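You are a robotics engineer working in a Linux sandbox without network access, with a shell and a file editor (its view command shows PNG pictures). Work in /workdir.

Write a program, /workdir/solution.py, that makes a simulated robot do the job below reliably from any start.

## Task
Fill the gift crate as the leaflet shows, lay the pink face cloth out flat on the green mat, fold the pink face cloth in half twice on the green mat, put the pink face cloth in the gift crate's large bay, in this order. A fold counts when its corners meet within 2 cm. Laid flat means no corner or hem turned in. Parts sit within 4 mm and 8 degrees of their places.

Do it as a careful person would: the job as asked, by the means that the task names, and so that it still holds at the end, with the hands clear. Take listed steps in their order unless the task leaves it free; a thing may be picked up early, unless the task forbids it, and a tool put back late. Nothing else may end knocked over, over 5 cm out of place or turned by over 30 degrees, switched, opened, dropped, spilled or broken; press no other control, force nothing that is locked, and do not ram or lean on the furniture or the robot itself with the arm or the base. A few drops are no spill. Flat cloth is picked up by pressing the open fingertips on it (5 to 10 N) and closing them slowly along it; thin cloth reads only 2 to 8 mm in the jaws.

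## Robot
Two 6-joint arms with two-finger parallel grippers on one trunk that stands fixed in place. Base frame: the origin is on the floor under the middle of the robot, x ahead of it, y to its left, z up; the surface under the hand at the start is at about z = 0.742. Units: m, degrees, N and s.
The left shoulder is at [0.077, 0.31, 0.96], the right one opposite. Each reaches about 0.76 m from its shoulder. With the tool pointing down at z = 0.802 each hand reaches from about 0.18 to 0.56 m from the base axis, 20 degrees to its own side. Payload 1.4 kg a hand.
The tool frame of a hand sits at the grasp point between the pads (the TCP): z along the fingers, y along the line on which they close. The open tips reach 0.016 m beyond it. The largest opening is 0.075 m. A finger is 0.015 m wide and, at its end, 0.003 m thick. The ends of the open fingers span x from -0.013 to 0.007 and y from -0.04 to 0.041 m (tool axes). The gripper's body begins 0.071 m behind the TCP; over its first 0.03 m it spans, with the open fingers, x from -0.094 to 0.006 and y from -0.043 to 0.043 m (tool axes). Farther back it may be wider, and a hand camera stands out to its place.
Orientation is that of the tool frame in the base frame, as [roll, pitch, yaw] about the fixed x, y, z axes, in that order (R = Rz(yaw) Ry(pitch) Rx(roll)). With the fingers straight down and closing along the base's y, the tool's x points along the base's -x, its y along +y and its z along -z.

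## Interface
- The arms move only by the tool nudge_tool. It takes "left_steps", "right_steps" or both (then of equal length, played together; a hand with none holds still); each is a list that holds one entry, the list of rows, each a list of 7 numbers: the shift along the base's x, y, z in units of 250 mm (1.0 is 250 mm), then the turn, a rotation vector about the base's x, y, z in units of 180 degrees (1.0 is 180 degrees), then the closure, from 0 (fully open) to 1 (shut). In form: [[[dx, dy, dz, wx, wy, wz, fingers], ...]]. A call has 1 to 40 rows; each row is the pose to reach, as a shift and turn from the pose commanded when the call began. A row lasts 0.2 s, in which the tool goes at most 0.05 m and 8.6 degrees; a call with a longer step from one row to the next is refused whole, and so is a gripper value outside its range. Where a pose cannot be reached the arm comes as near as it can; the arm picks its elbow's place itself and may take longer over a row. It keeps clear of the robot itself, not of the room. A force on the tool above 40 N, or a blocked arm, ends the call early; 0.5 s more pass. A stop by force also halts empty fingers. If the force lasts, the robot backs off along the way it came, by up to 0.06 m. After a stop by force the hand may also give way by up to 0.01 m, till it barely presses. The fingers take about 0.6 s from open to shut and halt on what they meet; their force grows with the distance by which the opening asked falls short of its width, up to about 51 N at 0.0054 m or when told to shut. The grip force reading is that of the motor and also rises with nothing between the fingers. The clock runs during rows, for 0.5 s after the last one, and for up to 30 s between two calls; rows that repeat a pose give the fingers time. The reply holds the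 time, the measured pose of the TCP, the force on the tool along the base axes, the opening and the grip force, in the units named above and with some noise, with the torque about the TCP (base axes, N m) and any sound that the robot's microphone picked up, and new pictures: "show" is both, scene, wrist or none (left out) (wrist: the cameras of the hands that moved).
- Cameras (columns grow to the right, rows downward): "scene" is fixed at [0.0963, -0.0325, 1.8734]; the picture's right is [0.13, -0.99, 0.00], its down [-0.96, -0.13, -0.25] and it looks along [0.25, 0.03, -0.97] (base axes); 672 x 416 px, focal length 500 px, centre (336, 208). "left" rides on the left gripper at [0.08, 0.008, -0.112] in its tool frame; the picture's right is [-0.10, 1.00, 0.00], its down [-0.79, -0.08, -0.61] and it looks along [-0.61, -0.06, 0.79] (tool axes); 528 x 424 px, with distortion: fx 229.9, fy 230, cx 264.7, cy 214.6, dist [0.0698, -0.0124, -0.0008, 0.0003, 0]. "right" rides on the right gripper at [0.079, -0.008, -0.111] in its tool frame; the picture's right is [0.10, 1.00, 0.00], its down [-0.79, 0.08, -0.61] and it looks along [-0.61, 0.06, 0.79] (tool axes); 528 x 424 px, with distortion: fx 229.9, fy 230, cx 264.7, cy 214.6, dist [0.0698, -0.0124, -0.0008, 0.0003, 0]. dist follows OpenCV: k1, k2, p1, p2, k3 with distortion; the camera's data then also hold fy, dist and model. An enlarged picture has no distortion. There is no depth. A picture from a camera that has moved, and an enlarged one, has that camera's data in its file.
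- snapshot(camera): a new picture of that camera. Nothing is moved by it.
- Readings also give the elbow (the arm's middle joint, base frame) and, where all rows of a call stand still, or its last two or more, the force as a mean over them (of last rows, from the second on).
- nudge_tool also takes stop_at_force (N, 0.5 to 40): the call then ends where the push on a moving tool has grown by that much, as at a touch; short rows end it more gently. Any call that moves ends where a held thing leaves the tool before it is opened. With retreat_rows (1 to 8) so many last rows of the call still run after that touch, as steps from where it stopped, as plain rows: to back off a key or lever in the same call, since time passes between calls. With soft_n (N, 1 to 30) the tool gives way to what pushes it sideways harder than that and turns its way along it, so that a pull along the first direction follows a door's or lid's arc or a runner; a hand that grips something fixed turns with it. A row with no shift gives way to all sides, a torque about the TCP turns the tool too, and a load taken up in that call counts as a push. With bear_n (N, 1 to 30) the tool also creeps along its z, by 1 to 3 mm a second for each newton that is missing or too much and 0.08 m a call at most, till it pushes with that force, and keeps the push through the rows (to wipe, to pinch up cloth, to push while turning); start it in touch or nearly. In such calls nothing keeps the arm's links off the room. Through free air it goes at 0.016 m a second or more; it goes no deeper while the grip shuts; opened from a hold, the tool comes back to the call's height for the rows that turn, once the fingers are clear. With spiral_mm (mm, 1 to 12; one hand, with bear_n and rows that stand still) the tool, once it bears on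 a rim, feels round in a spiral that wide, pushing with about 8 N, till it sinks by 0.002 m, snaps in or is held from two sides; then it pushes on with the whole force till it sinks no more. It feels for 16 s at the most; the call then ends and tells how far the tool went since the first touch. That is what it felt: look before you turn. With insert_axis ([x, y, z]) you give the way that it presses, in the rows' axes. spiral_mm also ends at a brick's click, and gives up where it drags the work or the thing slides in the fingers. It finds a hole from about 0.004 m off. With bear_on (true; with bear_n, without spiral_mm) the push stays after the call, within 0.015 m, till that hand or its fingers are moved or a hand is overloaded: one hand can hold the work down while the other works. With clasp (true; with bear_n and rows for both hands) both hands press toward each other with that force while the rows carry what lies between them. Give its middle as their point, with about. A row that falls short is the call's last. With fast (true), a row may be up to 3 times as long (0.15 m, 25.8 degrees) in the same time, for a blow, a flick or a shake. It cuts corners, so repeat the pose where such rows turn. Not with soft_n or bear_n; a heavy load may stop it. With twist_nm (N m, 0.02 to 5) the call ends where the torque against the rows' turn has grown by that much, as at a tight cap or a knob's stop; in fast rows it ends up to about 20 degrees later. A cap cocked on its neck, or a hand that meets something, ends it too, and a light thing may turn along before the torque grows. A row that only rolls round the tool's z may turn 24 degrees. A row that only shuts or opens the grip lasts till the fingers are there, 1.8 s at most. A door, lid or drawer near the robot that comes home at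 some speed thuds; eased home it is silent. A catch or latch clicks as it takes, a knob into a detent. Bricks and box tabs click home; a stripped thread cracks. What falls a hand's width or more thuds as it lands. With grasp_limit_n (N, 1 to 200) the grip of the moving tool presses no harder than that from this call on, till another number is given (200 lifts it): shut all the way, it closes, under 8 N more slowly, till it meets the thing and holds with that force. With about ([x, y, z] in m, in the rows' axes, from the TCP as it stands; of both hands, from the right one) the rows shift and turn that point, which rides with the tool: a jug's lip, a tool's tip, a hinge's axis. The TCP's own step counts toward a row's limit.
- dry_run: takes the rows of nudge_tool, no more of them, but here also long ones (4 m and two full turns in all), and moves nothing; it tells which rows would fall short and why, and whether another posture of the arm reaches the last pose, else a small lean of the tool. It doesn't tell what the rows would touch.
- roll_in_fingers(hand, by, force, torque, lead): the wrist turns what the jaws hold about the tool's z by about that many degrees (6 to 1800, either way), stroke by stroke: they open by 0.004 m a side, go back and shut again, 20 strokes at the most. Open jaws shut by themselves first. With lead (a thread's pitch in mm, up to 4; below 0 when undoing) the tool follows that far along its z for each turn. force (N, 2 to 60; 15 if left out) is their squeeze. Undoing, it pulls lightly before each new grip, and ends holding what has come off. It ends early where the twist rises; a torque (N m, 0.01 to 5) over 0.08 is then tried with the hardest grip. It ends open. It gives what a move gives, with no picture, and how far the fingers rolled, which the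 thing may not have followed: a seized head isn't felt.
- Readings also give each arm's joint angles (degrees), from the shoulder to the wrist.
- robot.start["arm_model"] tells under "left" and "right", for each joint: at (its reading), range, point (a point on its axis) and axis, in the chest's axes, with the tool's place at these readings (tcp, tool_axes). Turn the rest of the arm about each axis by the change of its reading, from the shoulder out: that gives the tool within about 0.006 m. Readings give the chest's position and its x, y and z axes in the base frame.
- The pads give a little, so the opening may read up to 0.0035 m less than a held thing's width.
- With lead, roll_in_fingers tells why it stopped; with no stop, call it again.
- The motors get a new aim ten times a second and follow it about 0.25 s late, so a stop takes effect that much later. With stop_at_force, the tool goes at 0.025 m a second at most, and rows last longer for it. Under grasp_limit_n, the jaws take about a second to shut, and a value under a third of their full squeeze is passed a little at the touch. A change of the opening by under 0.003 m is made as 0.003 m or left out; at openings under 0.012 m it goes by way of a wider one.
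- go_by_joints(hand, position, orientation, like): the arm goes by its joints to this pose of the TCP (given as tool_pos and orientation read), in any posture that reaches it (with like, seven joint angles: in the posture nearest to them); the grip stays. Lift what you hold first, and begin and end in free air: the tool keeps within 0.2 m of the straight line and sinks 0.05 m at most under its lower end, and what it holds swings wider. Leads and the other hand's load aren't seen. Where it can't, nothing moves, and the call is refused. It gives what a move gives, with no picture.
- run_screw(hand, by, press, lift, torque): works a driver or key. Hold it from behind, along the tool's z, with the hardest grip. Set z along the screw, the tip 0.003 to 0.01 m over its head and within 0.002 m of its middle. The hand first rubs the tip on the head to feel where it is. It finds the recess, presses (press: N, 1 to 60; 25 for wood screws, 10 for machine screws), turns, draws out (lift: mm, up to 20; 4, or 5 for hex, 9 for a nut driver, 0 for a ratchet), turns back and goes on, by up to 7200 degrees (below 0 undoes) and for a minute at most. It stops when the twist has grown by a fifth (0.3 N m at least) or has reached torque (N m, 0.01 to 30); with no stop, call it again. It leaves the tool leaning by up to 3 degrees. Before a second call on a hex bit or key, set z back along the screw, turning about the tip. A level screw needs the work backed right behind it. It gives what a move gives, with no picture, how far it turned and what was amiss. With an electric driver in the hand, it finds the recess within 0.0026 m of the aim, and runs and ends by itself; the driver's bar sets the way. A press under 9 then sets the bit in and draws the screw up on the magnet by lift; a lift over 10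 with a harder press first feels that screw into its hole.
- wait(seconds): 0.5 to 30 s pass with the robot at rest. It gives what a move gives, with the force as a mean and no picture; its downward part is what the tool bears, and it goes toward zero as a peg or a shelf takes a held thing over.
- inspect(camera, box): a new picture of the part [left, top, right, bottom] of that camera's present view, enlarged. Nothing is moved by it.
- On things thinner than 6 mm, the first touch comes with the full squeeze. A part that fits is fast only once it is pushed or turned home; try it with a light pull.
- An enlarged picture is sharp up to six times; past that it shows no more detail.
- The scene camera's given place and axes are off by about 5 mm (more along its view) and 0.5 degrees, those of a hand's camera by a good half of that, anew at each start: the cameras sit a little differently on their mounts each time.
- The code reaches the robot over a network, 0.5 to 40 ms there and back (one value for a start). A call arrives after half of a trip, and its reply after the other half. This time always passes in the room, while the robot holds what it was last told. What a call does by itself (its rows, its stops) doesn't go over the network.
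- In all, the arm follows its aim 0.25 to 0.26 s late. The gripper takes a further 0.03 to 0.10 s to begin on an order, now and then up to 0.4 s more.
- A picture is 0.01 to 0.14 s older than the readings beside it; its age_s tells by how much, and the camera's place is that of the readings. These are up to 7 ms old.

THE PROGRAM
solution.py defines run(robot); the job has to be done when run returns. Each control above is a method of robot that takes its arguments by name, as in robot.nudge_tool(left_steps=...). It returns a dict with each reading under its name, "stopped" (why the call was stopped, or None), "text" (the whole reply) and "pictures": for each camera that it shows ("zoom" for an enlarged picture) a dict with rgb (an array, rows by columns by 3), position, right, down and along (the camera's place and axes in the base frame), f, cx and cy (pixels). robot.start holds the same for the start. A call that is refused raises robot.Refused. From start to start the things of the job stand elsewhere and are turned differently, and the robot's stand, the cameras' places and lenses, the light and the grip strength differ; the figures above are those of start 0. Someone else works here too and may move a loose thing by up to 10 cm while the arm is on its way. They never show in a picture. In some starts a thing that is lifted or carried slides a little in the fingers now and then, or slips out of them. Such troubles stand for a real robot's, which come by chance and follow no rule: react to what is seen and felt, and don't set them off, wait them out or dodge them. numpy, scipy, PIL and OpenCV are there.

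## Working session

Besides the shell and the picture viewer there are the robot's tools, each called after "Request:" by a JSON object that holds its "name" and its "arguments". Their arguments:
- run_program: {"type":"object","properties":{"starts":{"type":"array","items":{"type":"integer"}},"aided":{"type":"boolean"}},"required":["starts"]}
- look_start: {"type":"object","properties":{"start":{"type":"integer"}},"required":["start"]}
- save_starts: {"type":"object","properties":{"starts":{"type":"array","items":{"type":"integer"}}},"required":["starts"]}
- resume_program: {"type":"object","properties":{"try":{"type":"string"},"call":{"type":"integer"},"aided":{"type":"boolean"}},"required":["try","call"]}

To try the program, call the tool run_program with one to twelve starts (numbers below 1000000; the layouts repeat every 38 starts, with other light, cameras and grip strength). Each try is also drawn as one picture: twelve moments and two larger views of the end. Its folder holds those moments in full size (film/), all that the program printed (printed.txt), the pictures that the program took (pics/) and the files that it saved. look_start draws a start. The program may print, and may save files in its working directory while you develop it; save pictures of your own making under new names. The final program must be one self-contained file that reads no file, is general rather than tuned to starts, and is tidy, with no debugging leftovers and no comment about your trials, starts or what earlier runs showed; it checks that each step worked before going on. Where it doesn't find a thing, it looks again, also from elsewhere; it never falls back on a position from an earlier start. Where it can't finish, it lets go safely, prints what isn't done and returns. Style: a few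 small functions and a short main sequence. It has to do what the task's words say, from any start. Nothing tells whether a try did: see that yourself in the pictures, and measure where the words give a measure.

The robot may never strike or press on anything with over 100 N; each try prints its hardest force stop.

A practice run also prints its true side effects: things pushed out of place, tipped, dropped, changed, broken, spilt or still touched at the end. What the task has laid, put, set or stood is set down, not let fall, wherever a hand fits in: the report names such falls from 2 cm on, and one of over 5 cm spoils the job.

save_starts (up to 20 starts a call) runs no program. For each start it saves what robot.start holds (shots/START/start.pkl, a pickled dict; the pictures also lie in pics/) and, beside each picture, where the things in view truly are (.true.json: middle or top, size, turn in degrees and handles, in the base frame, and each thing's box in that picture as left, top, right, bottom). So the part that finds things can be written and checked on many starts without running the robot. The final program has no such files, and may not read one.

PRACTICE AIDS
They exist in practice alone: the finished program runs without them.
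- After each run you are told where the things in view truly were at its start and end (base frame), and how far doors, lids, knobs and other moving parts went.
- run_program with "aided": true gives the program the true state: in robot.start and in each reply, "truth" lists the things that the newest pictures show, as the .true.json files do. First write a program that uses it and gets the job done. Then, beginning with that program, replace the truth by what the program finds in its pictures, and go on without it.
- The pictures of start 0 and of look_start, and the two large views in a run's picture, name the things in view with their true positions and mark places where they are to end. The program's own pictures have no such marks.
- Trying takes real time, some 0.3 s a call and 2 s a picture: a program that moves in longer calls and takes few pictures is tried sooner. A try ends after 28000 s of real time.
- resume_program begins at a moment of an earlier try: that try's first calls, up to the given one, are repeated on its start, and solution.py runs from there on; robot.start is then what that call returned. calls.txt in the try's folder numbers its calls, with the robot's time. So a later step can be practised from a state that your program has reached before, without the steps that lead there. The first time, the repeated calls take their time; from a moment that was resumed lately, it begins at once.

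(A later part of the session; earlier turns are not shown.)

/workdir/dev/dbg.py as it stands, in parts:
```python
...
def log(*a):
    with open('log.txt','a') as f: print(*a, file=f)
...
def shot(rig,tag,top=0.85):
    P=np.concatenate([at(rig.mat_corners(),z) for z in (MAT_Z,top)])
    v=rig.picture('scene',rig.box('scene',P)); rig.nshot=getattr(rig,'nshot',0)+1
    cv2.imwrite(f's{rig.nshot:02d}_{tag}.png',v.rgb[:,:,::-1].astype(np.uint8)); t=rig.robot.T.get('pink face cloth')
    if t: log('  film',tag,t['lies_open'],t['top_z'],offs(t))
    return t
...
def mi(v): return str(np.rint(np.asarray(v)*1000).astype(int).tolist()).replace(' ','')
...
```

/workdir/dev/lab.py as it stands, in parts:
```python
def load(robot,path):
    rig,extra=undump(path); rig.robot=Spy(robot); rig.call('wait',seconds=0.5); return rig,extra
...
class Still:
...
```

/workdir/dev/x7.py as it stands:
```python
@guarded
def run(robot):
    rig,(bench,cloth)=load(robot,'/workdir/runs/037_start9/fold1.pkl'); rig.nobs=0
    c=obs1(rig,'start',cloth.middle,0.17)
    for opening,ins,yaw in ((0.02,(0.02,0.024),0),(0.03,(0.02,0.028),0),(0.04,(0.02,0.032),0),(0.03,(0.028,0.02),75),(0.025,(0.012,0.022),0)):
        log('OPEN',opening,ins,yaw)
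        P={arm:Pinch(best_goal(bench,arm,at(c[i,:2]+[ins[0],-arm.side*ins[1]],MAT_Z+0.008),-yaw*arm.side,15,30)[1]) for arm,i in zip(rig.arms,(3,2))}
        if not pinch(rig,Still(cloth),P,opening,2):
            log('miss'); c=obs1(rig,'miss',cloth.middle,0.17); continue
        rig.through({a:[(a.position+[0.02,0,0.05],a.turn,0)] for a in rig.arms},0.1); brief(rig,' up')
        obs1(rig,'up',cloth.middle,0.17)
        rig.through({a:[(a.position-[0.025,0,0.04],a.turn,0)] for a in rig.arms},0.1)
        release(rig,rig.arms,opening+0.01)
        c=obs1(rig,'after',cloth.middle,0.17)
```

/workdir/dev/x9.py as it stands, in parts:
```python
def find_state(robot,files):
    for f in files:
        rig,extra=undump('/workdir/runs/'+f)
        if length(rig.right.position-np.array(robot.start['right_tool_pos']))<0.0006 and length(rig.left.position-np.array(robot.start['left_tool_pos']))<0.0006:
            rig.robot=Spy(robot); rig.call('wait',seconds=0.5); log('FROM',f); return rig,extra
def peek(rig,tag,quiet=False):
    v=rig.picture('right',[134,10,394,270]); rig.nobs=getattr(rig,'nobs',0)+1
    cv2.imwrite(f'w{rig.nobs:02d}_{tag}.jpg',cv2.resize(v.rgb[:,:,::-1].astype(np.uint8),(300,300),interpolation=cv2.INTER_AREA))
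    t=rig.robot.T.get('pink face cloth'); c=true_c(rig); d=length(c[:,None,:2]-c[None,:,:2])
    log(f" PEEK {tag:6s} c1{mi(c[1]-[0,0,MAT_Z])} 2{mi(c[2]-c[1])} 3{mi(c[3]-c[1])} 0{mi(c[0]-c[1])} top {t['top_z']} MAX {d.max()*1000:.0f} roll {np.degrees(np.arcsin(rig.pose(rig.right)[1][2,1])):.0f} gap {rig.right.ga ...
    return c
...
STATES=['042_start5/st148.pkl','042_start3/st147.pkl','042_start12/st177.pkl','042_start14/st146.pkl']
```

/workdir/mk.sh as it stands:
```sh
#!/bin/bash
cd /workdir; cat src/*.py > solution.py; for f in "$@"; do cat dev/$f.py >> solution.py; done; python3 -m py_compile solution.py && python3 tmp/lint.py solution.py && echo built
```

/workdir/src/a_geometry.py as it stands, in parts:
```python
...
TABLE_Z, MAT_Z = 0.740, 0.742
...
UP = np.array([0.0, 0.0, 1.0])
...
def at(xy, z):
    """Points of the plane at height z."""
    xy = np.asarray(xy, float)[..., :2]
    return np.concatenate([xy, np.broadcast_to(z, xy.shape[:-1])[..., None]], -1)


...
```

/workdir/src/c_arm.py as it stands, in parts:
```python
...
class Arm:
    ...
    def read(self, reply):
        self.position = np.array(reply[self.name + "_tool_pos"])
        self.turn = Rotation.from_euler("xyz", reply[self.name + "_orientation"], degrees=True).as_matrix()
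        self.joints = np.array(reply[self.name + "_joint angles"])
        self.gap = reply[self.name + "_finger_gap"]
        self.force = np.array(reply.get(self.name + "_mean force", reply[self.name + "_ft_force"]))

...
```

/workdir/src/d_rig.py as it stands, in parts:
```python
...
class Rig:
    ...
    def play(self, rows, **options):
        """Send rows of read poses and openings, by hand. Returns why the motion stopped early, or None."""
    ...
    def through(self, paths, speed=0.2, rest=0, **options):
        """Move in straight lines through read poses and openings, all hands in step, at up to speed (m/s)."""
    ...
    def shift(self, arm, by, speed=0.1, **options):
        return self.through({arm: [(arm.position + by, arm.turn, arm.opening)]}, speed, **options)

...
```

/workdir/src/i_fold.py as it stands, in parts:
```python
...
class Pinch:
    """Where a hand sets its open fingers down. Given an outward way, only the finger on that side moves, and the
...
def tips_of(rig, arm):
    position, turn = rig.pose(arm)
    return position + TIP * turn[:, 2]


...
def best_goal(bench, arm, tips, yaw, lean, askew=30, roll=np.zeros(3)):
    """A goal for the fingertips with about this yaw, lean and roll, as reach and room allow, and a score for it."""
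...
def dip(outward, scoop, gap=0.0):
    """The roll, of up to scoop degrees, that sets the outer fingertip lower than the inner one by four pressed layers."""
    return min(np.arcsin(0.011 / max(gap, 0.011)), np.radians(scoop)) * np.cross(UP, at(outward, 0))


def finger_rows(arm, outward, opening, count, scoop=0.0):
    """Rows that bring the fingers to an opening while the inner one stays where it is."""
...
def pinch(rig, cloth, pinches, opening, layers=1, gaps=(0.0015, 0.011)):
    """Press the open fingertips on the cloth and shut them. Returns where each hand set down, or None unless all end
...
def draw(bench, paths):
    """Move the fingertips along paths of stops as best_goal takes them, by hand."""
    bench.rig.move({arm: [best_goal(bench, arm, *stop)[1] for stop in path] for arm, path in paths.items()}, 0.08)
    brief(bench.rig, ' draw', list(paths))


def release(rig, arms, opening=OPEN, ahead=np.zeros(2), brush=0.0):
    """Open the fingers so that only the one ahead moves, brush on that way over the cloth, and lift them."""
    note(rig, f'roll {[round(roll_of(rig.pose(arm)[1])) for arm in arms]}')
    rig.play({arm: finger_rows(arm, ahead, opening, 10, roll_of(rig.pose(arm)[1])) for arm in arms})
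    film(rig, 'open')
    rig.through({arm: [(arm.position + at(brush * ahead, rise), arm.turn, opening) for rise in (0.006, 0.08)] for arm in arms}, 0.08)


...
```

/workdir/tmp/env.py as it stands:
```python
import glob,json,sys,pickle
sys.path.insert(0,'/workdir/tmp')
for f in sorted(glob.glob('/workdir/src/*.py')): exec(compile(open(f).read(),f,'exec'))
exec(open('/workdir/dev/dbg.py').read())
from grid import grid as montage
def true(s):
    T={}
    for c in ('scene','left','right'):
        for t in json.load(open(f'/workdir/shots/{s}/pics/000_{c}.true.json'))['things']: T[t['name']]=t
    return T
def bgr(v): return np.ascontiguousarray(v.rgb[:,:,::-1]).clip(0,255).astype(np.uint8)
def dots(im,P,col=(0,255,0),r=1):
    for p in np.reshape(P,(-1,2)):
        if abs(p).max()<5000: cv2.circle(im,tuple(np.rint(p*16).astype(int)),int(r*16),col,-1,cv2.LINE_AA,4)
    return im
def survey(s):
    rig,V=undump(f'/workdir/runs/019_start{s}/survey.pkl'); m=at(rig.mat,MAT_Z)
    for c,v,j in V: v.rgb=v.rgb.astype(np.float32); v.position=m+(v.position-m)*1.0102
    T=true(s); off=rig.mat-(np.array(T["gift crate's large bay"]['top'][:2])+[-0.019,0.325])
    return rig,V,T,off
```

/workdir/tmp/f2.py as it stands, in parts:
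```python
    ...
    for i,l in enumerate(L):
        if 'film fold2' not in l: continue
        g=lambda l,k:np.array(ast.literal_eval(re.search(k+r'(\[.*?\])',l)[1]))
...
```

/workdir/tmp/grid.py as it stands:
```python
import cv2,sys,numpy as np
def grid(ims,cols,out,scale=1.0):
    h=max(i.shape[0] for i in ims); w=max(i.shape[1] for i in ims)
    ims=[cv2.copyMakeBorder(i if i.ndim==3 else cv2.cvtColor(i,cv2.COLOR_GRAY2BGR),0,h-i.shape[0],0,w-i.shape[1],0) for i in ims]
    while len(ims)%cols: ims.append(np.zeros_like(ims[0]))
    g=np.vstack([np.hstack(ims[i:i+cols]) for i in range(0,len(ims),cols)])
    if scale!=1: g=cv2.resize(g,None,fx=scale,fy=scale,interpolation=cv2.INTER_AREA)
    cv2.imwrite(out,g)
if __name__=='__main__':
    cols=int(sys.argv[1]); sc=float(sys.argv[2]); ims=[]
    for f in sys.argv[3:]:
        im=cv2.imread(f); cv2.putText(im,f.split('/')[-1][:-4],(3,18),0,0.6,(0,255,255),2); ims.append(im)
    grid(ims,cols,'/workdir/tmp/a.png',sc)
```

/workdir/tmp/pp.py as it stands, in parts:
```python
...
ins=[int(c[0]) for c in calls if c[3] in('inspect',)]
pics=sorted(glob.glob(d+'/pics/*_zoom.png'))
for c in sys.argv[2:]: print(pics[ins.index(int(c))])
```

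Request:
{"name": "resume_program", "arguments": {"try": "042_start5", "call": 148, "aided": true}}

```text
start 5: the program ran to its end; ended at 271 s after 0 calls; force stops 0; side effects: none; picture: runs/043_start5/film.png
truly, at the start (base frame, m): soap dish middle [0.307, 0.153, 0.753], turned -20.0 degrees; round soap middle [0.422, 0.217, 0.752], turned 49.0 degrees; bath oil vial middle [0.338, 0.242, 0.776], turned 86.0 degrees; salt jar middle [0.566, 0.221, 0.773], turned 124.0 degrees; pink face cloth middle [0.436, -0.08, 0.763], its own corners [[0.425, -0.007, 0.746], [0.382, -0.103, 0.745], [0.491, -0.207, 0.745], [0.482, 0.011, 0.747]], 34% lying open; green mat top [0.433, -0.075, 0.742], turned 90.0 degrees; gift crate's large bay top [0.452, -0.4, 0.745], turned 90.0 degrees; green cap middle [0.311, 0.309, 0.753], turned -90.0 degrees; yellow cap middle [0.353, 0.309, 0.753], turned -90.0 degrees; pink cap middle [0.394, 0.309, 0.753], turned -90.0 degrees; pink cap middle [0.311, 0.35, 0.753], turned -90.0 degrees; yellow cap middle [0.353, 0.35, 0.753], turned -90.0 degrees; green cap middle [0.394, 0.35, 0.753], turned -90.0 degrees; cap tray middle [0.353, 0.35, 0.744], turned -90.0 degrees; yellow cap middle [0.311, 0.392, 0.753], turned -90.0 degrees; green cap middle [0.353, 0.392, 0.753], turned -90.0 degrees
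truly, at the end (base frame, m): soap dish middle [0.307, 0.153, 0.753], turned -20.0 degrees; round soap middle [0.422, 0.217, 0.752], turned 49.0 degrees; bath oil vial middle [0.338, 0.242, 0.776], turned 86.0 degrees; salt jar middle [0.566, 0.221, 0.773], turned 124.0 degrees; pink face cloth middle [0.338, -0.123, 0.754], its own corners [[0.276, -0.182, 0.763], [0.273, -0.18, 0.745], [0.279, -0.188, 0.75], [0.275, -0.188, 0.755]], 27% lying open; gift crate's large bay top [0.452, -0.4, 0.745], turned 90.0 degrees; lavender soap middle [0.368, -0.595, 0.752], turned -86.0 degrees; yellow cap middle [0.311, 0.392, 0.753], turned -90.0 degrees; green cap middle [0.353, 0.392, 0.753], turned -90.0 degrees; gift crate middle [0.408, -0.4, 0.756], turned -90.0 degrees; brown soap box left front ear middle [0.322, -0.709, 0.741], turned to 0.0 degrees (shut 90.0, open 0.0); pink cap middle [0.311, 0.35, 0.753], turned -90.0 degrees; pink cap middle [0.394, 0.392, 0.753], turned -90.0 degrees; yellow cap middle [0.353, 0.35, 0.753], turned -90.0 degrees; lip balm display middle [0.463, 0.55, 0.782], turned -90.0 degrees; cap tray middle [0.353, 0.35, 0.744], turned -90.0 degrees
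truly, parts that move: brown soap box left front ear turns from 90 (shut) to 0 (open) degrees: 0 at the start, 0 to 0 on the way, 0 at the end
EXC FileNotFoundError(2, 'No such file or directory') ['run:2387', 'find_state:2345', 'undump:2247']
```

Request:
{"name": "resume_program", "arguments": {"try": "042_start3", "call": 147, "aided": true}}

```text
start 3: the program ran to its end; ended at 283 s after 0 calls; force stops 0; side effects: none; picture: runs/044_start3/film.png
truly, at the start (base frame, m): soap dish middle [0.263, 0.154, 0.751], turned -5.0 degrees; round soap middle [0.446, 0.151, 0.752], turned 48.0 degrees; bath oil vial middle [0.353, 0.114, 0.776], turned -79.0 degrees; salt jar middle [0.586, 0.176, 0.773], turned 41.0 degrees; pink face cloth middle [0.406, -0.139, 0.762], its own corners [[0.391, -0.064, 0.746], [0.354, -0.16, 0.745], [0.461, -0.267, 0.745], [0.47, -0.051, 0.746]], 35% lying open; green mat top [0.383, -0.125, 0.742], turned 90.0 degrees; gift crate's large bay top [0.402, -0.45, 0.745], turned 90.0 degrees; green cap middle [0.303, 0.341, 0.753], turned -90.0 degrees; yellow cap middle [0.262, 0.341, 0.753], turned -90.0 degrees; pink cap middle [0.344, 0.341, 0.753], turned -90.0 degrees; yellow cap middle [0.303, 0.3, 0.753], turned -90.0 degrees; pink cap middle [0.262, 0.3, 0.753], turned -90.0 degrees; green cap middle [0.344, 0.3, 0.753], turned -90.0 degrees; cap tray middle [0.303, 0.3, 0.744], turned -90.0 degrees; lip balm display middle [0.413, 0.5, 0.782], turned -90.0 degrees; yellow cap middle [0.303, 0.259, 0.753], turned -90.0 degrees
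truly, at the end (base frame, m): soap dish middle [0.263, 0.154, 0.751], turned -5.0 degrees; round soap middle [0.446, 0.151, 0.752], turned 48.0 degrees; bath oil vial middle [0.353, 0.114, 0.776], turned -79.0 degrees; salt jar middle [0.586, 0.176, 0.773], turned 41.0 degrees; pink face cloth middle [0.326, -0.146, 0.754], its own corners [[0.274, -0.208, 0.764], [0.262, -0.212, 0.745], [0.268, -0.214, 0.751], [0.272, -0.214, 0.76]], 27% lying open; green mat top [0.383, -0.125, 0.742], turned 90.0 degrees; gift crate's large bay top [0.402, -0.45, 0.745], turned 90.0 degrees; mint lip balm middle [0.322, 0.654, 0.776], turned -40.0 degrees; gift crate middle [0.358, -0.45, 0.756], turned -90.0 degrees; lavender soap middle [0.318, -0.645, 0.752], turned -86.0 degrees; rose lip balm middle [0.368, 0.654, 0.776], turned -40.0 degrees; honey lip balm middle [0.322, 0.7, 0.776], turned -90.0 degrees; lip balm display middle [0.413, 0.5, 0.782], turned -90.0 degrees; honey lip balm middle [0.414, 0.654, 0.776], turned 10.0 degrees; yellow cap middle [0.262, 0.341, 0.753], turned -90.0 degrees; filling block middle [0.368, 0.7, 0.75], turned -90.0 degrees
truly, parts that move: brown soap box left side turns from 90 (shut) to 0 (open) degrees: 0 at the start, 0 to 0 on the way, 0 at the end; brown soap box left back ear turns from 90 (shut) to 0 (open) degrees: 0 at the start, 0 to 0 on the way, 0 at the end; brown soap box inner wall turns from 90 (shut) to 0 (open) degrees: 0 at the start, 0 to 0 on the way, 0 at the end; brown soap box wall top turns from 90 (shut) to 0 (open) degrees: 0 at the start, 0 to 0 on the way, 0 at the end; brown soap box front wall turns from 90 (shut) to 0 (open) degrees: -0 at the start, -0 to -0 on the way, -0 at the end
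EXC FileNotFoundError(2, 'No such file or directory') ['run:2387', 'find_state:2345', 'undump:2247']
```

```bash
cd /workdir; ls -d runs/04[3-9]*; for d in runs/04[34]*; do stat -c '%w %y' $d/log.txt; grep -E "PEEK|CARRY|MISS|FROM" $d/log.txt | cut -c1-130; done
```

```text
runs/043_start5
runs/044_start3
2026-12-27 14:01:22.951336740 +0000 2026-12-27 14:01:22.953204685 +0000
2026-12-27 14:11:07.663361402 +0000 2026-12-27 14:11:07.665863364 +0000
```

```bash
cd /workdir && ls runs/042_start{5,3,12,14}/st*.pkl; tail -3 runs/043_start5/log.txt; grep STATE runs/042_start{5,3}/log.txt; sed -n '146,160p' runs/042_start5/calls.txt
```

```text
runs/042_start12/st146.pkl
runs/042_start12/st187.pkl
runs/042_start12/st22.pkl
runs/042_start12/st53.pkl
runs/042_start12/st87.pkl
runs/042_start14/st115.pkl
runs/042_start14/st156.pkl
runs/042_start14/st22.pkl
runs/042_start14/st57.pkl
runs/042_start3/st115.pkl
runs/042_start3/st157.pkl
runs/042_start3/st22.pkl
runs/042_start3/st56.pkl
runs/042_start5/st117.pkl
runs/042_start5/st158.pkl
runs/042_start5/st22.pkl
runs/042_start5/st57.pkl
         ~~~~^^^^^^^^^^^
FileNotFoundError: [Errno 2] No such file or directory: '/workdir/runs/042_start5/st148.pkl'

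runs/042_start5/log.txt:STATE st22 call 22
runs/042_start5/log.txt:STATE st57 call 57
runs/042_start5/log.txt:STATE st117 call 117
runs/042_start5/log.txt:STATE st158 call 158
runs/042_start3/log.txt:STATE st22 call 22
runs/042_start3/log.txt:STATE st56 call 56
runs/042_start3/log.txt:STATE st115 call 115
runs/042_start3/log.txt:STATE st157 call 157
146 265.2 s inspect
147 270.6 s nudge_tool
148 270.6 s inspect
149 274.0 s nudge_tool
150 275.0 s wait
151 275.0 s inspect
152 276.0 s wait
153 276.0 s inspect
154 280.1 s nudge_tool
155 281.1 s wait
156 281.1 s inspect
157 282.1 s wait
158 282.1 s inspect
159 282.2 s inspect
160 284.7 s nudge_tool
```

```bash
cd /workdir && python3 - <<'E'
s=open('dev/x9.py').read()
a=s.index('def find_state'); b=s.index('def peek')
s=s[:a]+'''def find_state(robot,files):
    f=files[min(files,key=lambda t:abs(t-robot.start['clock']))]; log('FROM',f); return load(robot,'/workdir/runs/'+f)
'''+s[b:]
s=s[:s.index('STATES=')]+"STATES={271:'042_start5/st158.pkl',283:'042_start3/st157.pkl'}\n"
open('dev/x9.py','w').write(s)
E
./mk.sh dbg lab x9 y
```

```text
built
```

Request:
{"name": "resume_program", "arguments": {"try": "042_start5", "call": 148, "aided": true}}

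```text
start 5: the program ran to its end; ended at 342 s after 56 calls; force stops 0; side effects: none; picture: runs/045_start5/film.png
truly, at the start (base frame, m): soap dish middle [0.307, 0.153, 0.753], turned -20.0 degrees; round soap middle [0.422, 0.217, 0.752], turned 49.0 degrees; bath oil vial middle [0.338, 0.242, 0.776], turned 86.0 degrees; salt jar middle [0.566, 0.221, 0.773], turned 124.0 degrees; pink face cloth middle [0.436, -0.08, 0.763], its own corners [[0.425, -0.007, 0.746], [0.382, -0.103, 0.745], [0.491, -0.207, 0.745], [0.482, 0.011, 0.747]], 34% lying open; green mat top [0.433, -0.075, 0.742], turned 90.0 degrees; gift crate's large bay top [0.452, -0.4, 0.745], turned 90.0 degrees; green cap middle [0.311, 0.309, 0.753], turned -90.0 degrees; yellow cap middle [0.353, 0.309, 0.753], turned -90.0 degrees; pink cap middle [0.394, 0.309, 0.753], turned -90.0 degrees; pink cap middle [0.311, 0.35, 0.753], turned -90.0 degrees; yellow cap middle [0.353, 0.35, 0.753], turned -90.0 degrees; green cap middle [0.394, 0.35, 0.753], turned -90.0 degrees; cap tray middle [0.353, 0.35, 0.744], turned -90.0 degrees; yellow cap middle [0.311, 0.392, 0.753], turned -90.0 degrees; green cap middle [0.353, 0.392, 0.753], turned -90.0 degrees
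truly, at the end (base frame, m): soap dish middle [0.307, 0.153, 0.753], turned -20.0 degrees; round soap middle [0.422, 0.217, 0.752], turned 49.0 degrees; bath oil vial middle [0.338, 0.242, 0.776], turned 86.0 degrees; salt jar middle [0.566, 0.221, 0.773], turned 124.0 degrees; pink face cloth middle [0.447, -0.377, 0.758], its own corners [[0.377, -0.433, 0.762], [0.383, -0.43, 0.748], [0.389, -0.439, 0.75], [0.384, -0.443, 0.755]], 26% lying open; green mat top [0.433, -0.075, 0.742], turned 90.0 degrees; gift crate's large bay top [0.452, -0.4, 0.745], turned 90.0 degrees; gift crate middle [0.408, -0.4, 0.756], turned -90.0 degrees; lavender soap middle [0.368, -0.595, 0.752], turned -86.0 degrees; charcoal soap middle [0.478, -0.6, 0.752], turned -95.0 degrees; yellow cap middle [0.311, 0.392, 0.753], turned -90.0 degrees; green cap middle [0.353, 0.392, 0.753], turned -90.0 degrees; mint lip balm middle [0.372, 0.704, 0.776], turned -40.0 degrees; pink cap middle [0.311, 0.35, 0.753], turned -90.0 degrees; pink cap middle [0.394, 0.392, 0.753], turned -90.0 degrees; yellow cap middle [0.353, 0.35, 0.753], turned -90.0 degrees
truly, parts that move: brown soap box left front ear turns from 90 (shut) to 0 (open) degrees: 0 at the start, 0 to 0 on the way, 0 at the end; brown soap box left side turns from 90 (shut) to 0 (open) degrees: 0 at the start, 0 to 0 on the way, 0 at the end; brown soap box left back ear turns from 90 (shut) to 0 (open) degrees: 0 at the start, 0 to 0 on the way, 0 at the end
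```

```bash
cd /workdir; cat > tmp/P <<'E'
#!/bin/bash
cd /workdir; d=$(ls -d runs/[0-9]* | tail -1); grep -E "PEEK|CARRY|MISS|TEXT|Error" $d/log.txt | cut -c1-130 | sed 's/ PEEK//'; python3 tmp/grid.py 6 0.9 $(ls $d/w[0-9]*.jpg | tail -n +2)
E
chmod +x tmp/P; tmp/P
```

```text
 first  c1[265,-185,3] 2[6,-8,5] 3[2,-8,10] 0[3,-2,18] top 0.774 MAX 10 roll 0 gap 75.0
CARRY bay hang None aside -0.02 depth 0.05 low 0.759 scoop 30
 pinch  c1[284,-167,9] 2[1,1,8] 3[-1,-6,21] 0[-7,9,42] top 0.793 MAX 16 roll 31 gap 11.2
 hang   c1[394,-272,55] 2[2,4,6] 3[1,1,20] 0[-7,25,35] top 0.832 MAX 26 roll 6 gap 10.5
 half   c1[390,-392,41] 2[3,2,8] 3[1,-2,21] 0[-6,18,39] top 0.822 MAX 21 roll 15 gap 10.3
 laid   c1[395,-436,8] 2[1,0,12] 3[-1,-7,24] 0[-9,5,45] top 0.796 MAX 14 roll 31 gap 10.3
 open   c1[376,-438,6] 2[7,-10,3] 3[3,-10,9] 0[0,-3,17] top 0.773 MAX 12 roll 14 gap 55.4
 end    c1[377,-438,6] 2[7,-10,3] 3[2,-10,9] 0[-1,-3,16] top 0.773 MAX 12 roll 13 gap 55.4
CARRY mat hang 30 aside -0.02 depth 0.05 low 0.759 scoop 30
 pinch  c1[386,-412,6] 2[6,-2,2] 3[9,-15,14] 0[-3,-5,38] top 0.787 MAX 17 roll 30 gap 11.7
 hang   c1[349,-3,147] 2[6,-2,4] 3[9,-14,15] 0[-5,1,40] top 0.931 MAX 21 roll 30 gap 11.2
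 half   c1[353,-99,33] 2[7,-2,4] 3[9,-14,16] 0[-5,2,41] top 0.818 MAX 21 roll 29 gap 11.2
 laid   c1[354,-162,13] 2[7,-2,4] 3[9,-15,15] 0[-5,1,42] top 0.797 MAX 21 roll 30 gap 11.2
 open   c1[346,-178,3] 2[9,-10,3] 3[3,-10,9] 0[-3,-1,15] top 0.771 MAX 15 roll 13 gap 55.2
 end    c1[346,-178,3] 2[9,-10,3] 3[3,-10,9] 0[-3,-1,15] top 0.771 MAX 15 roll 13 gap 55.2
CARRY bay hang 0 aside -0.02 depth 0.05 low 0.759 scoop 30
 pinch  c1[354,-151,4] 2[7,-1,3] 3[9,-13,12] 0[3,-9,39] top 0.79 MAX 16 roll 30 gap 11.4
 hang   c1[383,-270,153] 2[10,0,3] 3[9,-3,16] 0[-5,26,32] top 0.93 MAX 32 roll -0 gap 10.5
 half   c1[382,-380,42] 2[8,2,3] 3[9,-7,14] 0[-7,14,35] top 0.821 MAX 26 roll 17 gap 10.3
 laid   c1[384,-430,10] 2[9,1,4] 3[11,-11,12] 0[-6,2,38] top 0.791 MAX 21 roll 31 gap 10.2
 open   c1[375,-435,6] 2[5,-9,2] 3[0,-12,7] 0[-7,-3,15] top 0.775 MAX 13 roll 14 gap 54.9
 end    c1[375,-435,6] 2[6,-9,2] 3[1,-13,7] 0[-6,-3,14] top 0.775 MAX 13 roll 13 gap 54.9
```

View /workdir/tmp/a.png

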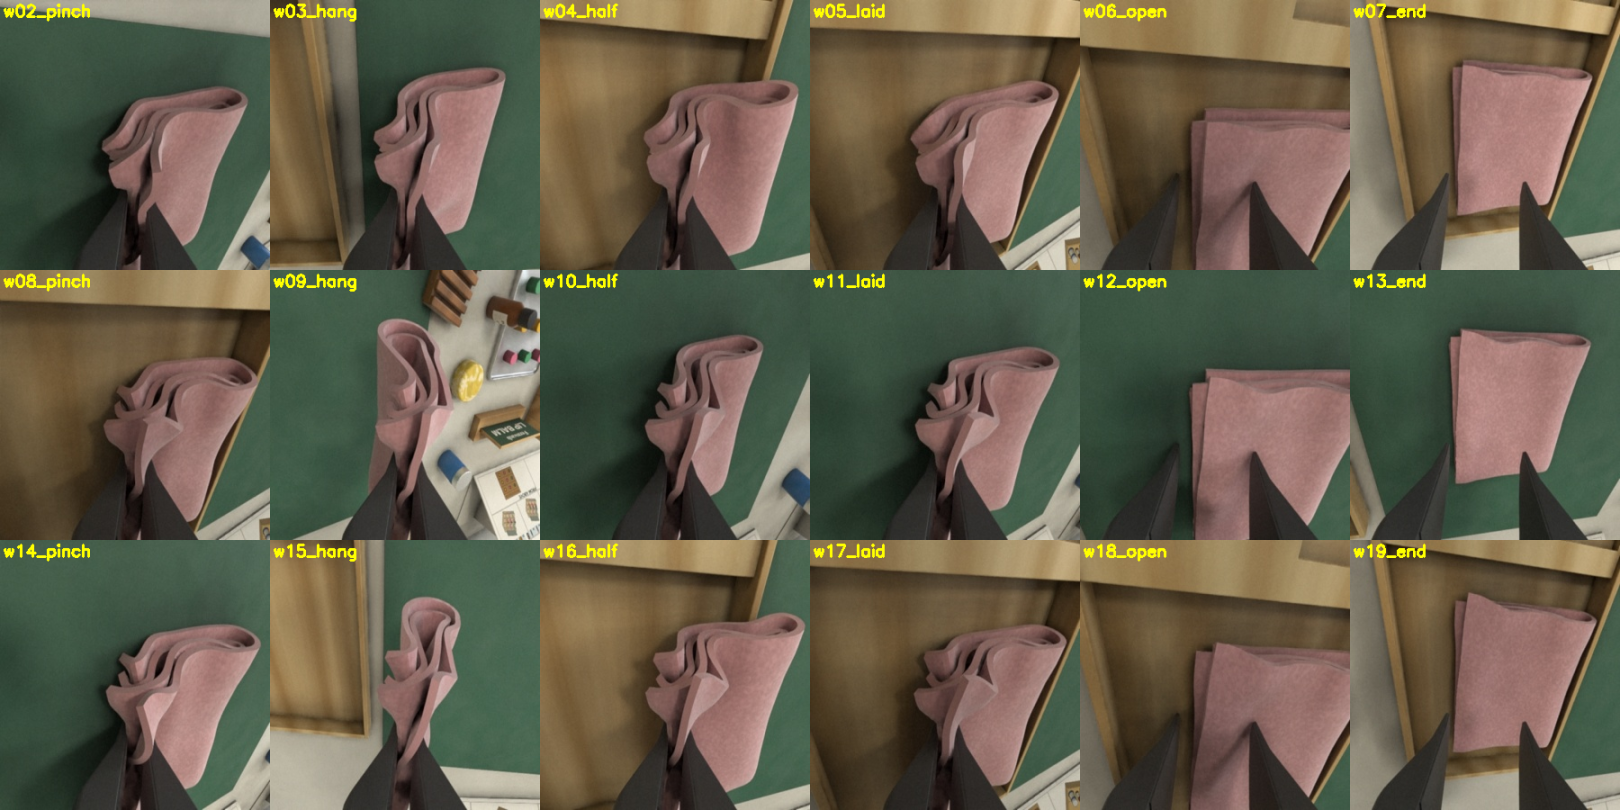

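```bash
cd /workdir
cat > tmp/f3.py <<'E'
import sys,glob,re,subprocess,cv2,numpy as np
ims=[]
for s in sys.argv[1:]:
    d='runs/'+s.replace('_','_start'); L=open(d+'/log.txt').read().split('\n')
    i=next(i for i,l in enumerate(L) if 'film fold2' in l); st=int(next(L[j] for j in range(i,0,-1) if L[j].startswith('STATE')).split()[-1])
    calls=[l.split() for l in open(d+'/calls.txt') if l.strip()[:1].isdigit()]
    ins=[int(c[0]) for c in calls if c[3]=='inspect']; pics=sorted(glob.glob(d+'/pics/*_zoom.png'))
    k=[n for n in ins if n>st][2]; im=cv2.imread(pics[ins.index(k)]); h,w=im.shape[:2]
    im=cv2.resize(im[int(h*.12):int(h*.72),int(w*.2):int(w*.8)],(380,305),interpolation=cv2.INTER_AREA); cv2.putText(im,s,(3,16),0,0.6,(0,255,255),2); ims.append(im)
n=5; ims+=[ims[0]*0]*(-len(ims)%n)
cv2.imwrite('tmp/a.png',np.vstack([np.hstack(ims[i:i+n]) for i in range(0,len(ims),n)]))
E
python3 tmp/f3.py 042_15 042_20 042_0 042_11 042_6 042_12 042_3 042_5 042_14 042_21 042_19 039_17 039_1 041_7 041_0; for s in 15 20 19 12 5; do grep -B6 -A3 "film fold2" runs/042_start$s/log.txt | cut -c1-120 | grep -v roll; done
```

```text
STAGE 2
 touch  l [305,199,747] f[0,1,3] gap46.0
 shut  l [305,181,748] f[-1,4,10] gap8.8
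 draw  l [310,30,808] f[-2,3,-1] gap8.2
 slid l [-1,-1] true [-1,0]
 draw  l [311,-15,775] f[-2,4,0] gap8.2
  film fold2 0.28 0.811 30[-19,-23] 21[-4,-3] 01[17,46] 32[2,26] c1[272,-54] MAX 53
  film open 0.28 0.781 30[-15,-14] 21[-6,-3] 01[11,22] 32[2,11] c1[272,-54] MAX 30
147   272 CLOTH 0.274  [127,134,130,133] [184,187] mid [-51,-62] | open 0.28 top 0.781 30[-15,-14] 21[-6,-3] 01[11,22] 3
STAGE 2
 touch  r [330,72,751] f[-3,-3,1] gap46.6
 shut  r [330,58,750] f[-1,3,9] gap6.5
 draw  r [329,-114,802] f[2,3,-1] gap4.1
 slid r [-2,6] true [-5,5]
 draw  r [331,-151,773] f[0,0,3] gap4.1
  film fold2 0.28 0.797 30[-11,-10] 21[11,-8] 01[21,14] 32[-1,12] c1[279,-166] MAX 25
  film open 0.28 0.775 30[-5,-10] 21[8,-8] 01[8,13] 32[-5,11] c1[279,-166] MAX 21
149   276 CLOTH 0.273  [121,134,133,132] [181,187] mid [-86,-30] | open 0.28 top 0.775 30[-5,-10] 21[8,-8] 01[8,13] 32[-
STAGE 2
 touch  r [340,33,753] f[-2,-2,2] gap46.2
 shut  r [341,26,749] f[1,5,9] gap7.4
 draw  r [326,-128,803] f[2,2,-1] gap7.0
 slid r [-2,3] true [-2,2]
 draw  r [329,-153,774] f[0,1,2] gap6.9
  film fold2 0.24 0.797 30[-2,-14] 21[4,2] 01[5,77] 32[-1,61] c1[282,-204] MAX 77
  film open 0.24 0.792 30[-5,-26] 21[3,1] 01[5,71] 32[-3,44] c1[281,-203] MAX 71
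184   373 CLOTH 0.271  [129,135,133,131] [181,192] mid [-86,-31] | open 0.28 top 0.774 30[8,-14] 21[2,2] 01[-8,-8] 32[-2
STAGE 2
 touch  r [313,85,748] f[3,5,5] gap46.4
 shut  r [317,69,748] f[0,4,10] gap6.1
 draw  r [325,-92,803] f[3,2,-1] gap5.7
 slid r [-1,2] true [3,-1]
 draw  r [336,-134,774] f[-1,0,0] gap5.7
  film fold2 0.26 0.796 30[-8,-49] 21[12,-2] 01[20,53] 32[0,6] c1[279,-181] MAX 57
  film open 0.26 0.774 30[-7,-3] 21[9,-3] 01[10,2] 32[-6,2] c1[280,-181] MAX 10
177   346 CLOTH 0.263  [133,124,133,127] [181,184] mid [-45,-86] | open 0.26 top 0.774 30[-7,-3] 21[9,-3] 01[10,2] 32[-6
STAGE 2
 touch  r [320,64,750] f[3,5,3] gap46.4
 shut  r [319,50,750] f[1,4,8] gap6.7
 draw  r [310,-112,803] f[2,2,-2] gap6.1
 slid r [0,-1] true [0,-1]
 draw  r [315,-157,773] f[1,0,3] gap5.0
  film fold2 0.27 0.813 30[-1,-9] 21[9,-8] 01[12,9] 32[2,8] c1[274,-180] MAX 17
  film open 0.27 0.774 30[-1,-6] 21[6,-8] 01[3,-2] 32[-4,0] c1[273,-180] MAX 10
148   271 CLOTH 0.269  [129,129,127,131] [177,188] mid [-95,-47] | open 0.27 top 0.774 30[-1,-6] 21[6,-8] 01[3,-2] 32[-4
```

View /workdir/tmp/a.png

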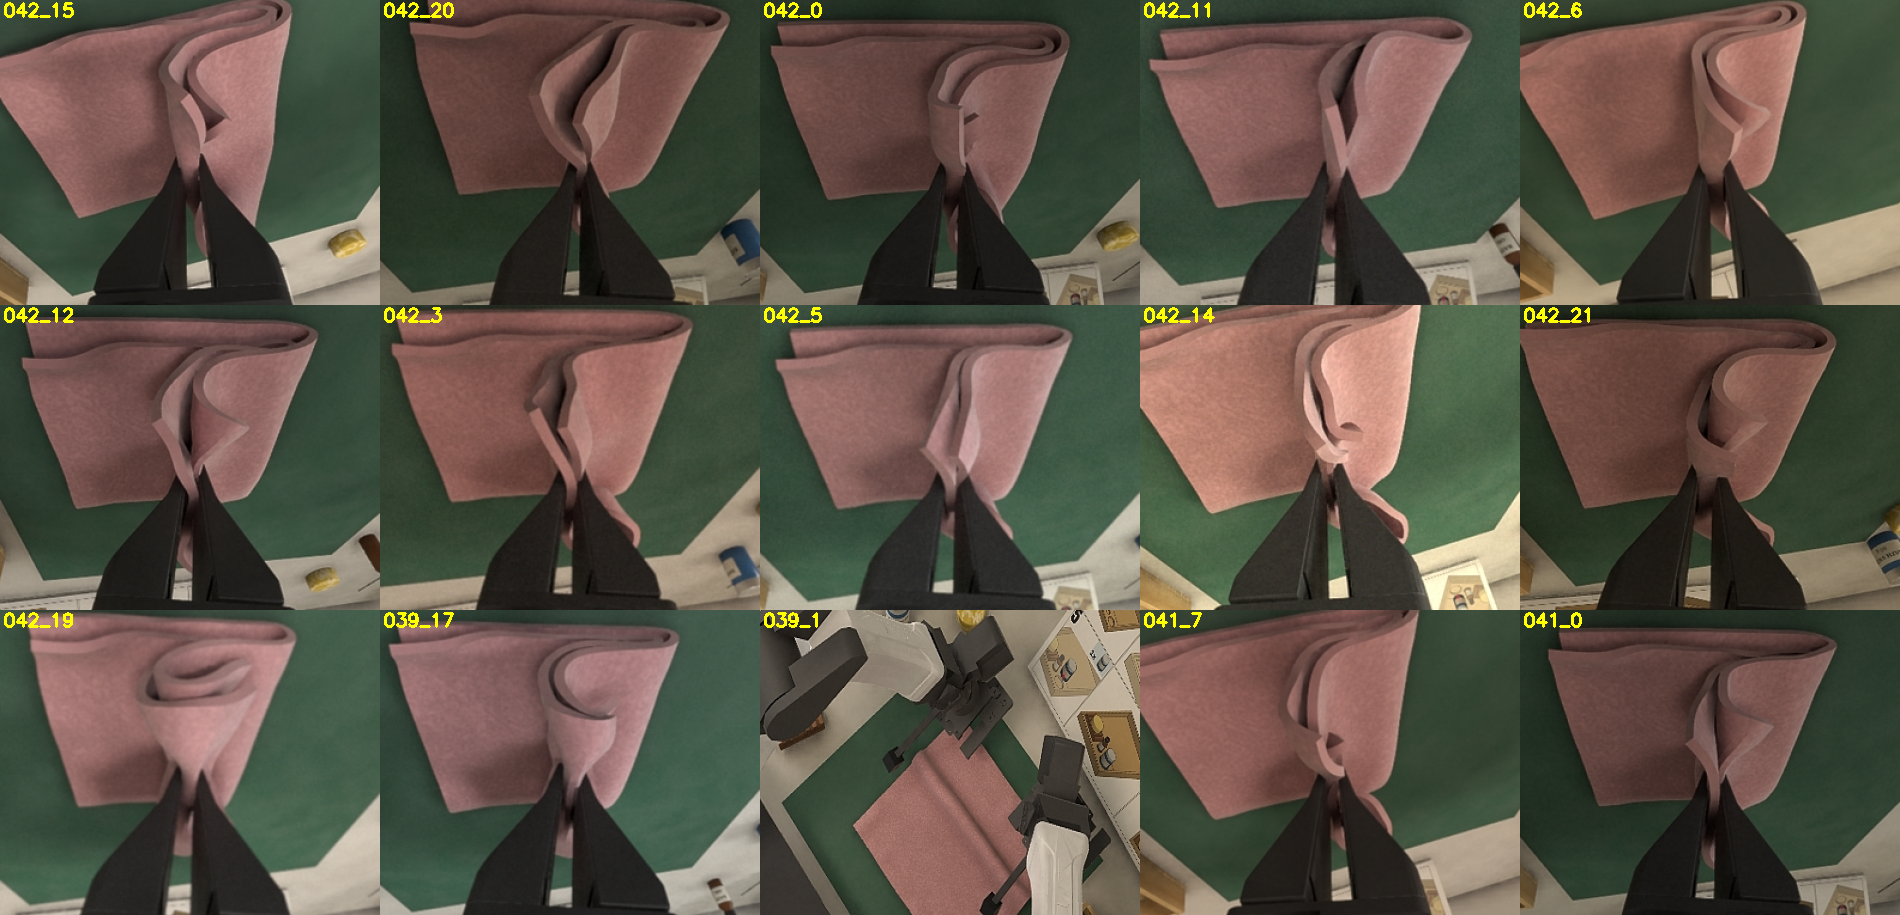

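```bash
cd /workdir && for r in 039 040 041; do tmp/S $r 2>/dev/null | grep -E '^==|~' | sed -E 's/ 30\[.*//; s/ @[0-9]+//g; s/ S0;//g' | cut -c1-260 | grep -B1 '~' | grep -v '^--' | paste - - ; done; sed -n 8,14p dev/x7.py; grep -h -E "OPEN|shut" runs/038_*/log.txt | cut -c1-110 | head -12
```

```text
== 1	 g12.9 A0.25 g12.9 A0.24 g12.5 A0.23 g8.0 A0.22 g12.9 A0.22 g14.1 A0.22 g10.3 A0.21 g8.7~~ A0.35 g4.2/0.0 A0.37 g4.9/6.8 A0.46 g6.1/4.6 A0.67 g4.2/2.7 A1.06 FLAT S1; g5.7/3.4 A0.55 s10/11 s16/17 S2
== 13	 g11.8 A0.24 g8.5 A0.24 g9.2 !? A0.23 g8.0 A0.23 g8.0 A0.21 g8.3~~ A0.31 g8.5/6.2 A0.36 g3.8/3.9 A0.66 g3.6/0.0 A0.68 g4.1/6.2 A1.00 !? g3.9/3.6 A1.04 FLAT S1; g3.8/3.5 !robot A0.55 s21/19 !robot s13/14 S2
== 14	 g11.5 A0.23 g11.2 A0.21 g8.4 A0.21 g10.6 A0.21 g10.1 A0.20 g8.7 A0.20 g11.8 A0.20 g10.1 A0.18 g12.9 A0.18 g11.5 A0.19 g11.8~~ A0.28 g11.5 A0.28 g9.0 A0.29 g10.1 A0.28 g11.5 A0.29 g11.2 A0.29 g9.5 A0.29 g10.1 A0.29 g9.5~~ A0.31 g3.6/6.4 A0.39 S-1; g7.3 A0.44 g
== 17	 g10.5 A0.25 g16.0 A0.25 g13.3 A0.26 g11.6 A0.25 g10.9 A0.24 g9.5 A0.23 g9.2 A0.20 g9.5~~ A0.27 g8.2 A0.28 g8.8/8.5 A0.29 A0.31 g6.5/4.4 A0.48 A0.47 g3.7/4.4 A0.51 S-1; g4.8~~ A0.32 g6.5/3.7 A0.60 A0.60 g3.7/3.7 A1.03 g4.1/3.7 A1.06 FLAT S1; !take g4.8/3.7 A0.
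== 2	 g11.3 A0.24 g11.9 A0.22 g11.9 A0.21 g10.3 A0.20 g10.3 A0.18 g9.2 A0.17 g8.5~~ A0.36 g4.0/5.9 A0.35 g4.5/5.0 A0.40 g8.5/5.0 A0.40 S-1; g8.3 A0.41 g8.6 A0.42 g8.8 A0.42 g8.8 A0.42 g8.3 A0.42 g8.8 A0.43 g6.8~~ A0.46 g4.3/2.2 A0.78 g3.8/3.8 A1.06 FLAT S1; g4.1/3.
== 23	 g11.6 A0.21 g13.2 A0.21 g8.4 A0.21 g13.2 A0.20 g11.4 A0.19 g8.8 A0.19 g9.6 A0.19 g9.4~~ A0.34 g5.6/7.0 A0.45 A0.46 A0.46 g4.2/5.2 A0.84 A0.84 g3.2/3.8 A1.07 FLAT S1; g3.8/3.8 A0.55 s20/19 s9/12 S2
== 33	 g10.1 A0.24 g12.1 A0.23 g11.3 A0.24 g10.1 A0.23 g4.3~~ A0.39 g5.9/3.9 A0.57 g4.3/3.5 A1.06 FLAT S1; !take g3.5/5.5 !robot A0.55 s12/13 s18/18 S2
== 18	 g8.4 A0.26 S-1; g8.7 A0.26 S-1; g7.8 A0.26 S-1; g6.9~~ A0.53 g3.3/3.9 A0.58 g3.3/3.9 A1.02 g3.9/4.5 A1.04 g3.9/3.9 A1.06 FLAT S1; g3.6/3.9 !robot !robot !robot A0.54 s17/15 s14/15 S2
== 4	 aside=-0.03 sc30 g11.2 A0.20 S-1; g9.7 A0.19 S-1; g7.3 A0.17 S-1; g9.0 A0.17 S-1; g10.5 A0.16 S-1; g7.5~~ A0.31 g6.3/7.7 A0.37 g7.0/6.7 A0.43 g7.3 A0.39 S-1; g7.0 A0.38 S-1; g7.3 A0.38 S-1; g7.7 A0.36 S-1; g7.7~~ A0.45 g4.0/4.0 A0.95 g3.7/4.0 A0.96 g4.0/4.0
== 7	 g6.6 A0.27 S-1; g5.8 A0.27 S-1; g6.6 A0.27 S-1; g6.6~~ A0.42 g4.6/4.3 A0.55 g6.0/8.7 A0.56 g3.9~~ A0.38 g4.4/4.3 A0.97 g4.9/2.4 A0.34 A0.35 g4.9/7.1 A0.67 g7.1 A0.63 S-1; g4.1~~ A0.60 g3.7/5.8
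        if not pinch(rig,Still(cloth),P,opening,2):
            log('miss'); c=obs1(rig,'miss',cloth.middle,0.17); continue
        rig.through({a:[(a.position+[0.02,0,0.05],a.turn,0)] for a in rig.arms},0.1); brief(rig,' up')
        obs1(rig,'up',cloth.middle,0.17)
        rig.through({a:[(a.position-[0.025,0,0.04],a.turn,0)] for a in rig.arms},0.1)
        release(rig,rig.arms,opening+0.01)
        c=obs1(rig,'after',cloth.middle,0.17)
OPEN 0.02 (0.02, 0.024) 0
 shut  l [278,175,749] f[0,0,9] gap1.3 r [297,-29,749] f[0,0,9] gap0.0
OPEN 0.03 (0.02, 0.028) 0
 shut  l [274,154,749] f[0,0,8] gap0.0 r [294,-48,748] f[1,1,9] gap3.7
OPEN 0.04 (0.02, 0.032) 0
 shut  l [275,165,751] f[-1,1,9] gap8.6 r [285,-17,749] f[-1,-1,8] gap3.8
OPEN 0.03 (0.028, 0.02) 75
 shut  l [275,186,750] f[0,0,8] gap5.6 r [289,-7,750] f[-1,-1,8] gap6.7
OPEN 0.025 (0.012, 0.022) 0
 shut  l [236,182,749] f[1,0,9] gap1.4 r [262,-34,747] f[0,-1,9] gap1.6
```

```bash
cd /workdir
grep -E "CLOTH 0.2" runs/041_start18/log.txt runs/041_start7/log.txt | sed 's/.*top//' | head -10
cat > dev/x10.py <<'E'
def top_pinch(bench,cloth,c,opening=0.04,inset=(0.035,0.035)):
    rig,arm=bench.rig,bench.rig.right; top=c[c[:,2].argmax(),:2]
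    goal=best_goal(bench,arm,at(top+inset,MAT_Z+0.012),0,10,15)[1]
    ok=pinch(rig,Still(cloth),{arm:Pinch(goal)},opening,4,(0.0015,0.02)); peek(rig,'pinch'); return ok
def relay_top(bench,cloth,c,by,**kw):
    rig,arm=bench.rig,bench.rig.right; log(f'CARRY relay {mi(by)} {kw}')
    if not top_pinch(bench,cloth,c,**kw): return
    p,t=arm.position,arm.turn; by=at(np.array(by),0)
    rig.through({arm:[(p+[0,0.003,0.02],t,0),(p+[0,0.03,0.055],t,0)]},0.08); peek(rig,'up')
    rig.through({arm:[(p+by+[0,0.008,0.03],t,0),(p+by+[0,0,0.006],t,0)]},0.08); log('  CARRY moved',mi(arm.position-p)); peek(rig,'laid')
    rig.play({arm:finger_rows(arm,np.zeros(2),0.045,10)}); peek(rig,'open')
    rig.shift(arm,0.08*UP)
def unfold(bench,cloth,c,**kw):
    rig,arm=bench.rig,bench.rig.right; log(f'CARRY unfold {kw}')
    if not top_pinch(bench,cloth,c,**kw): return
    s=tips_of(rig,arm)
    draw(bench,{arm:[(s+[0,y,z],0,10,15) for y,z in ((0.004,0.025),(0.04,0.06),(0.1,0.075))]}); peek(rig,'up')
    draw(bench,{arm:[(s+[0,y,z],0,10,15,dip(np.array([0,1.]),r)) for y,z,r in ((0.15,0.055,15),(0.185,0.03,35))]}); peek(rig,'laid')
    release(rig,[arm],0.05,np.array([0,1.]),0.03); peek(rig,'open')
E
cat > dev/y.py <<'E'
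@guarded
def run(robot):
    rig,(bench,cloth)=find_state(robot,STATES); c=peek(rig,'first')
    for by in ((0.01,0),(-0.01,0.008),(0,-0.008)):
        relay_top(bench,cloth,c,by); c=peek(rig,'end')
    unfold(bench,cloth,c); shot(rig,'end'); peek(rig,'end')
E
./mk.sh dbg lab x9 x10 y
```

```text
 0.777 30[-8,-15] 21[1,-5] 01[10,11] 32[1,1] c1[268,-57] MAX 18
 0.776 30[-4,-16] 21[1,-8] 01[8,15] 32[3,7] c1[266,-38] MAX 24
 0.773 30[-1,-15] 21[0,-3] 01[5,15] 32[4,3] c1[264,-20] MAX 19
 0.772 30[-1,-18] 21[0,-1] 01[5,16] 32[4,-1] c1[262,-5] MAX 18
 0.786 30[13,4] 21[-1,1] 01[-10,4] 32[4,7] c1[275,-67] MAX 14
 0.773 30[-7,-9] 21[1,-3] 01[8,13] 32[0,7] c1[265,-159] MAX 17
 0.773 30[-4,-14] 21[1,-5] 01[6,16] 32[1,7] c1[263,-140] MAX 22
 0.78 30[-2,-16] 21[2,-5] 01[8,21] 32[4,10] c1[262,-120] MAX 27
 0.781 30[-2,-14] 21[3,-5] 01[8,21] 32[3,12] c1[262,-102] MAX 26
built
```

Request:
{"name": "resume_program", "arguments": {"try": "042_start5", "call": 148, "aided": true}}

```text
start 5: the program ran to its end; ended at 344 s after 70 calls; force stops 0; side effects: none; picture: runs/046_start5/film.png
truly, at the start (base frame, m): soap dish middle [0.307, 0.153, 0.753], turned -20.0 degrees; round soap middle [0.422, 0.217, 0.752], turned 49.0 degrees; bath oil vial middle [0.338, 0.242, 0.776], turned 86.0 degrees; salt jar middle [0.566, 0.221, 0.773], turned 124.0 degrees; pink face cloth middle [0.436, -0.08, 0.763], its own corners [[0.425, -0.007, 0.746], [0.382, -0.103, 0.745], [0.491, -0.207, 0.745], [0.482, 0.011, 0.747]], 34% lying open; green mat top [0.433, -0.075, 0.742], turned 90.0 degrees; gift crate's large bay top [0.452, -0.4, 0.745], turned 90.0 degrees; green cap middle [0.311, 0.309, 0.753], turned -90.0 degrees; yellow cap middle [0.353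, 0.309, 0.753], turned -90.0 degrees; pink cap middle [0.394, 0.309, 0.753], turned -90.0 degrees; pink cap middle [0.311, 0.35, 0.753], turned -90.0 degrees; yellow cap middle [0.353, 0.35, 0.753], turned -90.0 degrees; green cap middle [0.394, 0.35, 0.753], turned -90.0 degrees; cap tray middle [0.353, 0.35, 0.744], turned -90.0 degrees; yellow cap middle [0.311, 0.392, 0.753], turned -90.0 degrees; green cap middle [0.353, 0.392, 0.753], turned -90.0 degrees
truly, at the end (base frame, m): soap dish middle [0.307, 0.153, 0.753], turned -20.0 degrees; round soap middle [0.422, 0.217, 0.752], turned 49.0 degrees; bath oil vial middle [0.338, 0.242, 0.776], turned 86.0 degrees; salt jar middle [0.566, 0.221, 0.773], turned 124.0 degrees; pink face cloth middle [0.324, 0.041, 0.758], its own corners [[0.277, 0.139, 0.771], [0.292, -0.11, 0.752], [0.262, 0.059, 0.774], [0.276, 0.135, 0.777]], 34% lying open; green mat top [0.433, -0.075, 0.742], turned 90.0 degrees; gift crate's large bay top [0.452, -0.4, 0.745], turned 90.0 degrees; green cap middle [0.311, 0.309, 0.753], turned -90.0 degrees; yellow cap middle [0.353, 0.309, 0.753], turned -90.0 degrees; pink cap middle [0.394, 0.309, 0.753], turned -90.0 degrees; yellow cap middle [0.311, 0.392, 0.753], turned -90.0 degrees; pink cap middle [0.311, 0.35, 0.753], turned -90.0 degrees; yellow cap middle [0.353, 0.35, 0.753], turned -90.0 degrees; cap tray middle [0.353, 0.35, 0.744], turned -90.0 degrees; green cap middle [0.353, 0.392, 0.753], turned -90.0 degrees; mint lip balm middle [0.372, 0.704, 0.776], turned -40.0 degrees
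truly, parts that move: brown soap box left front ear turns from 90 (shut) to 0 (open) degrees: 0 at the start, 0 to 0 on the way, 0 at the end
```

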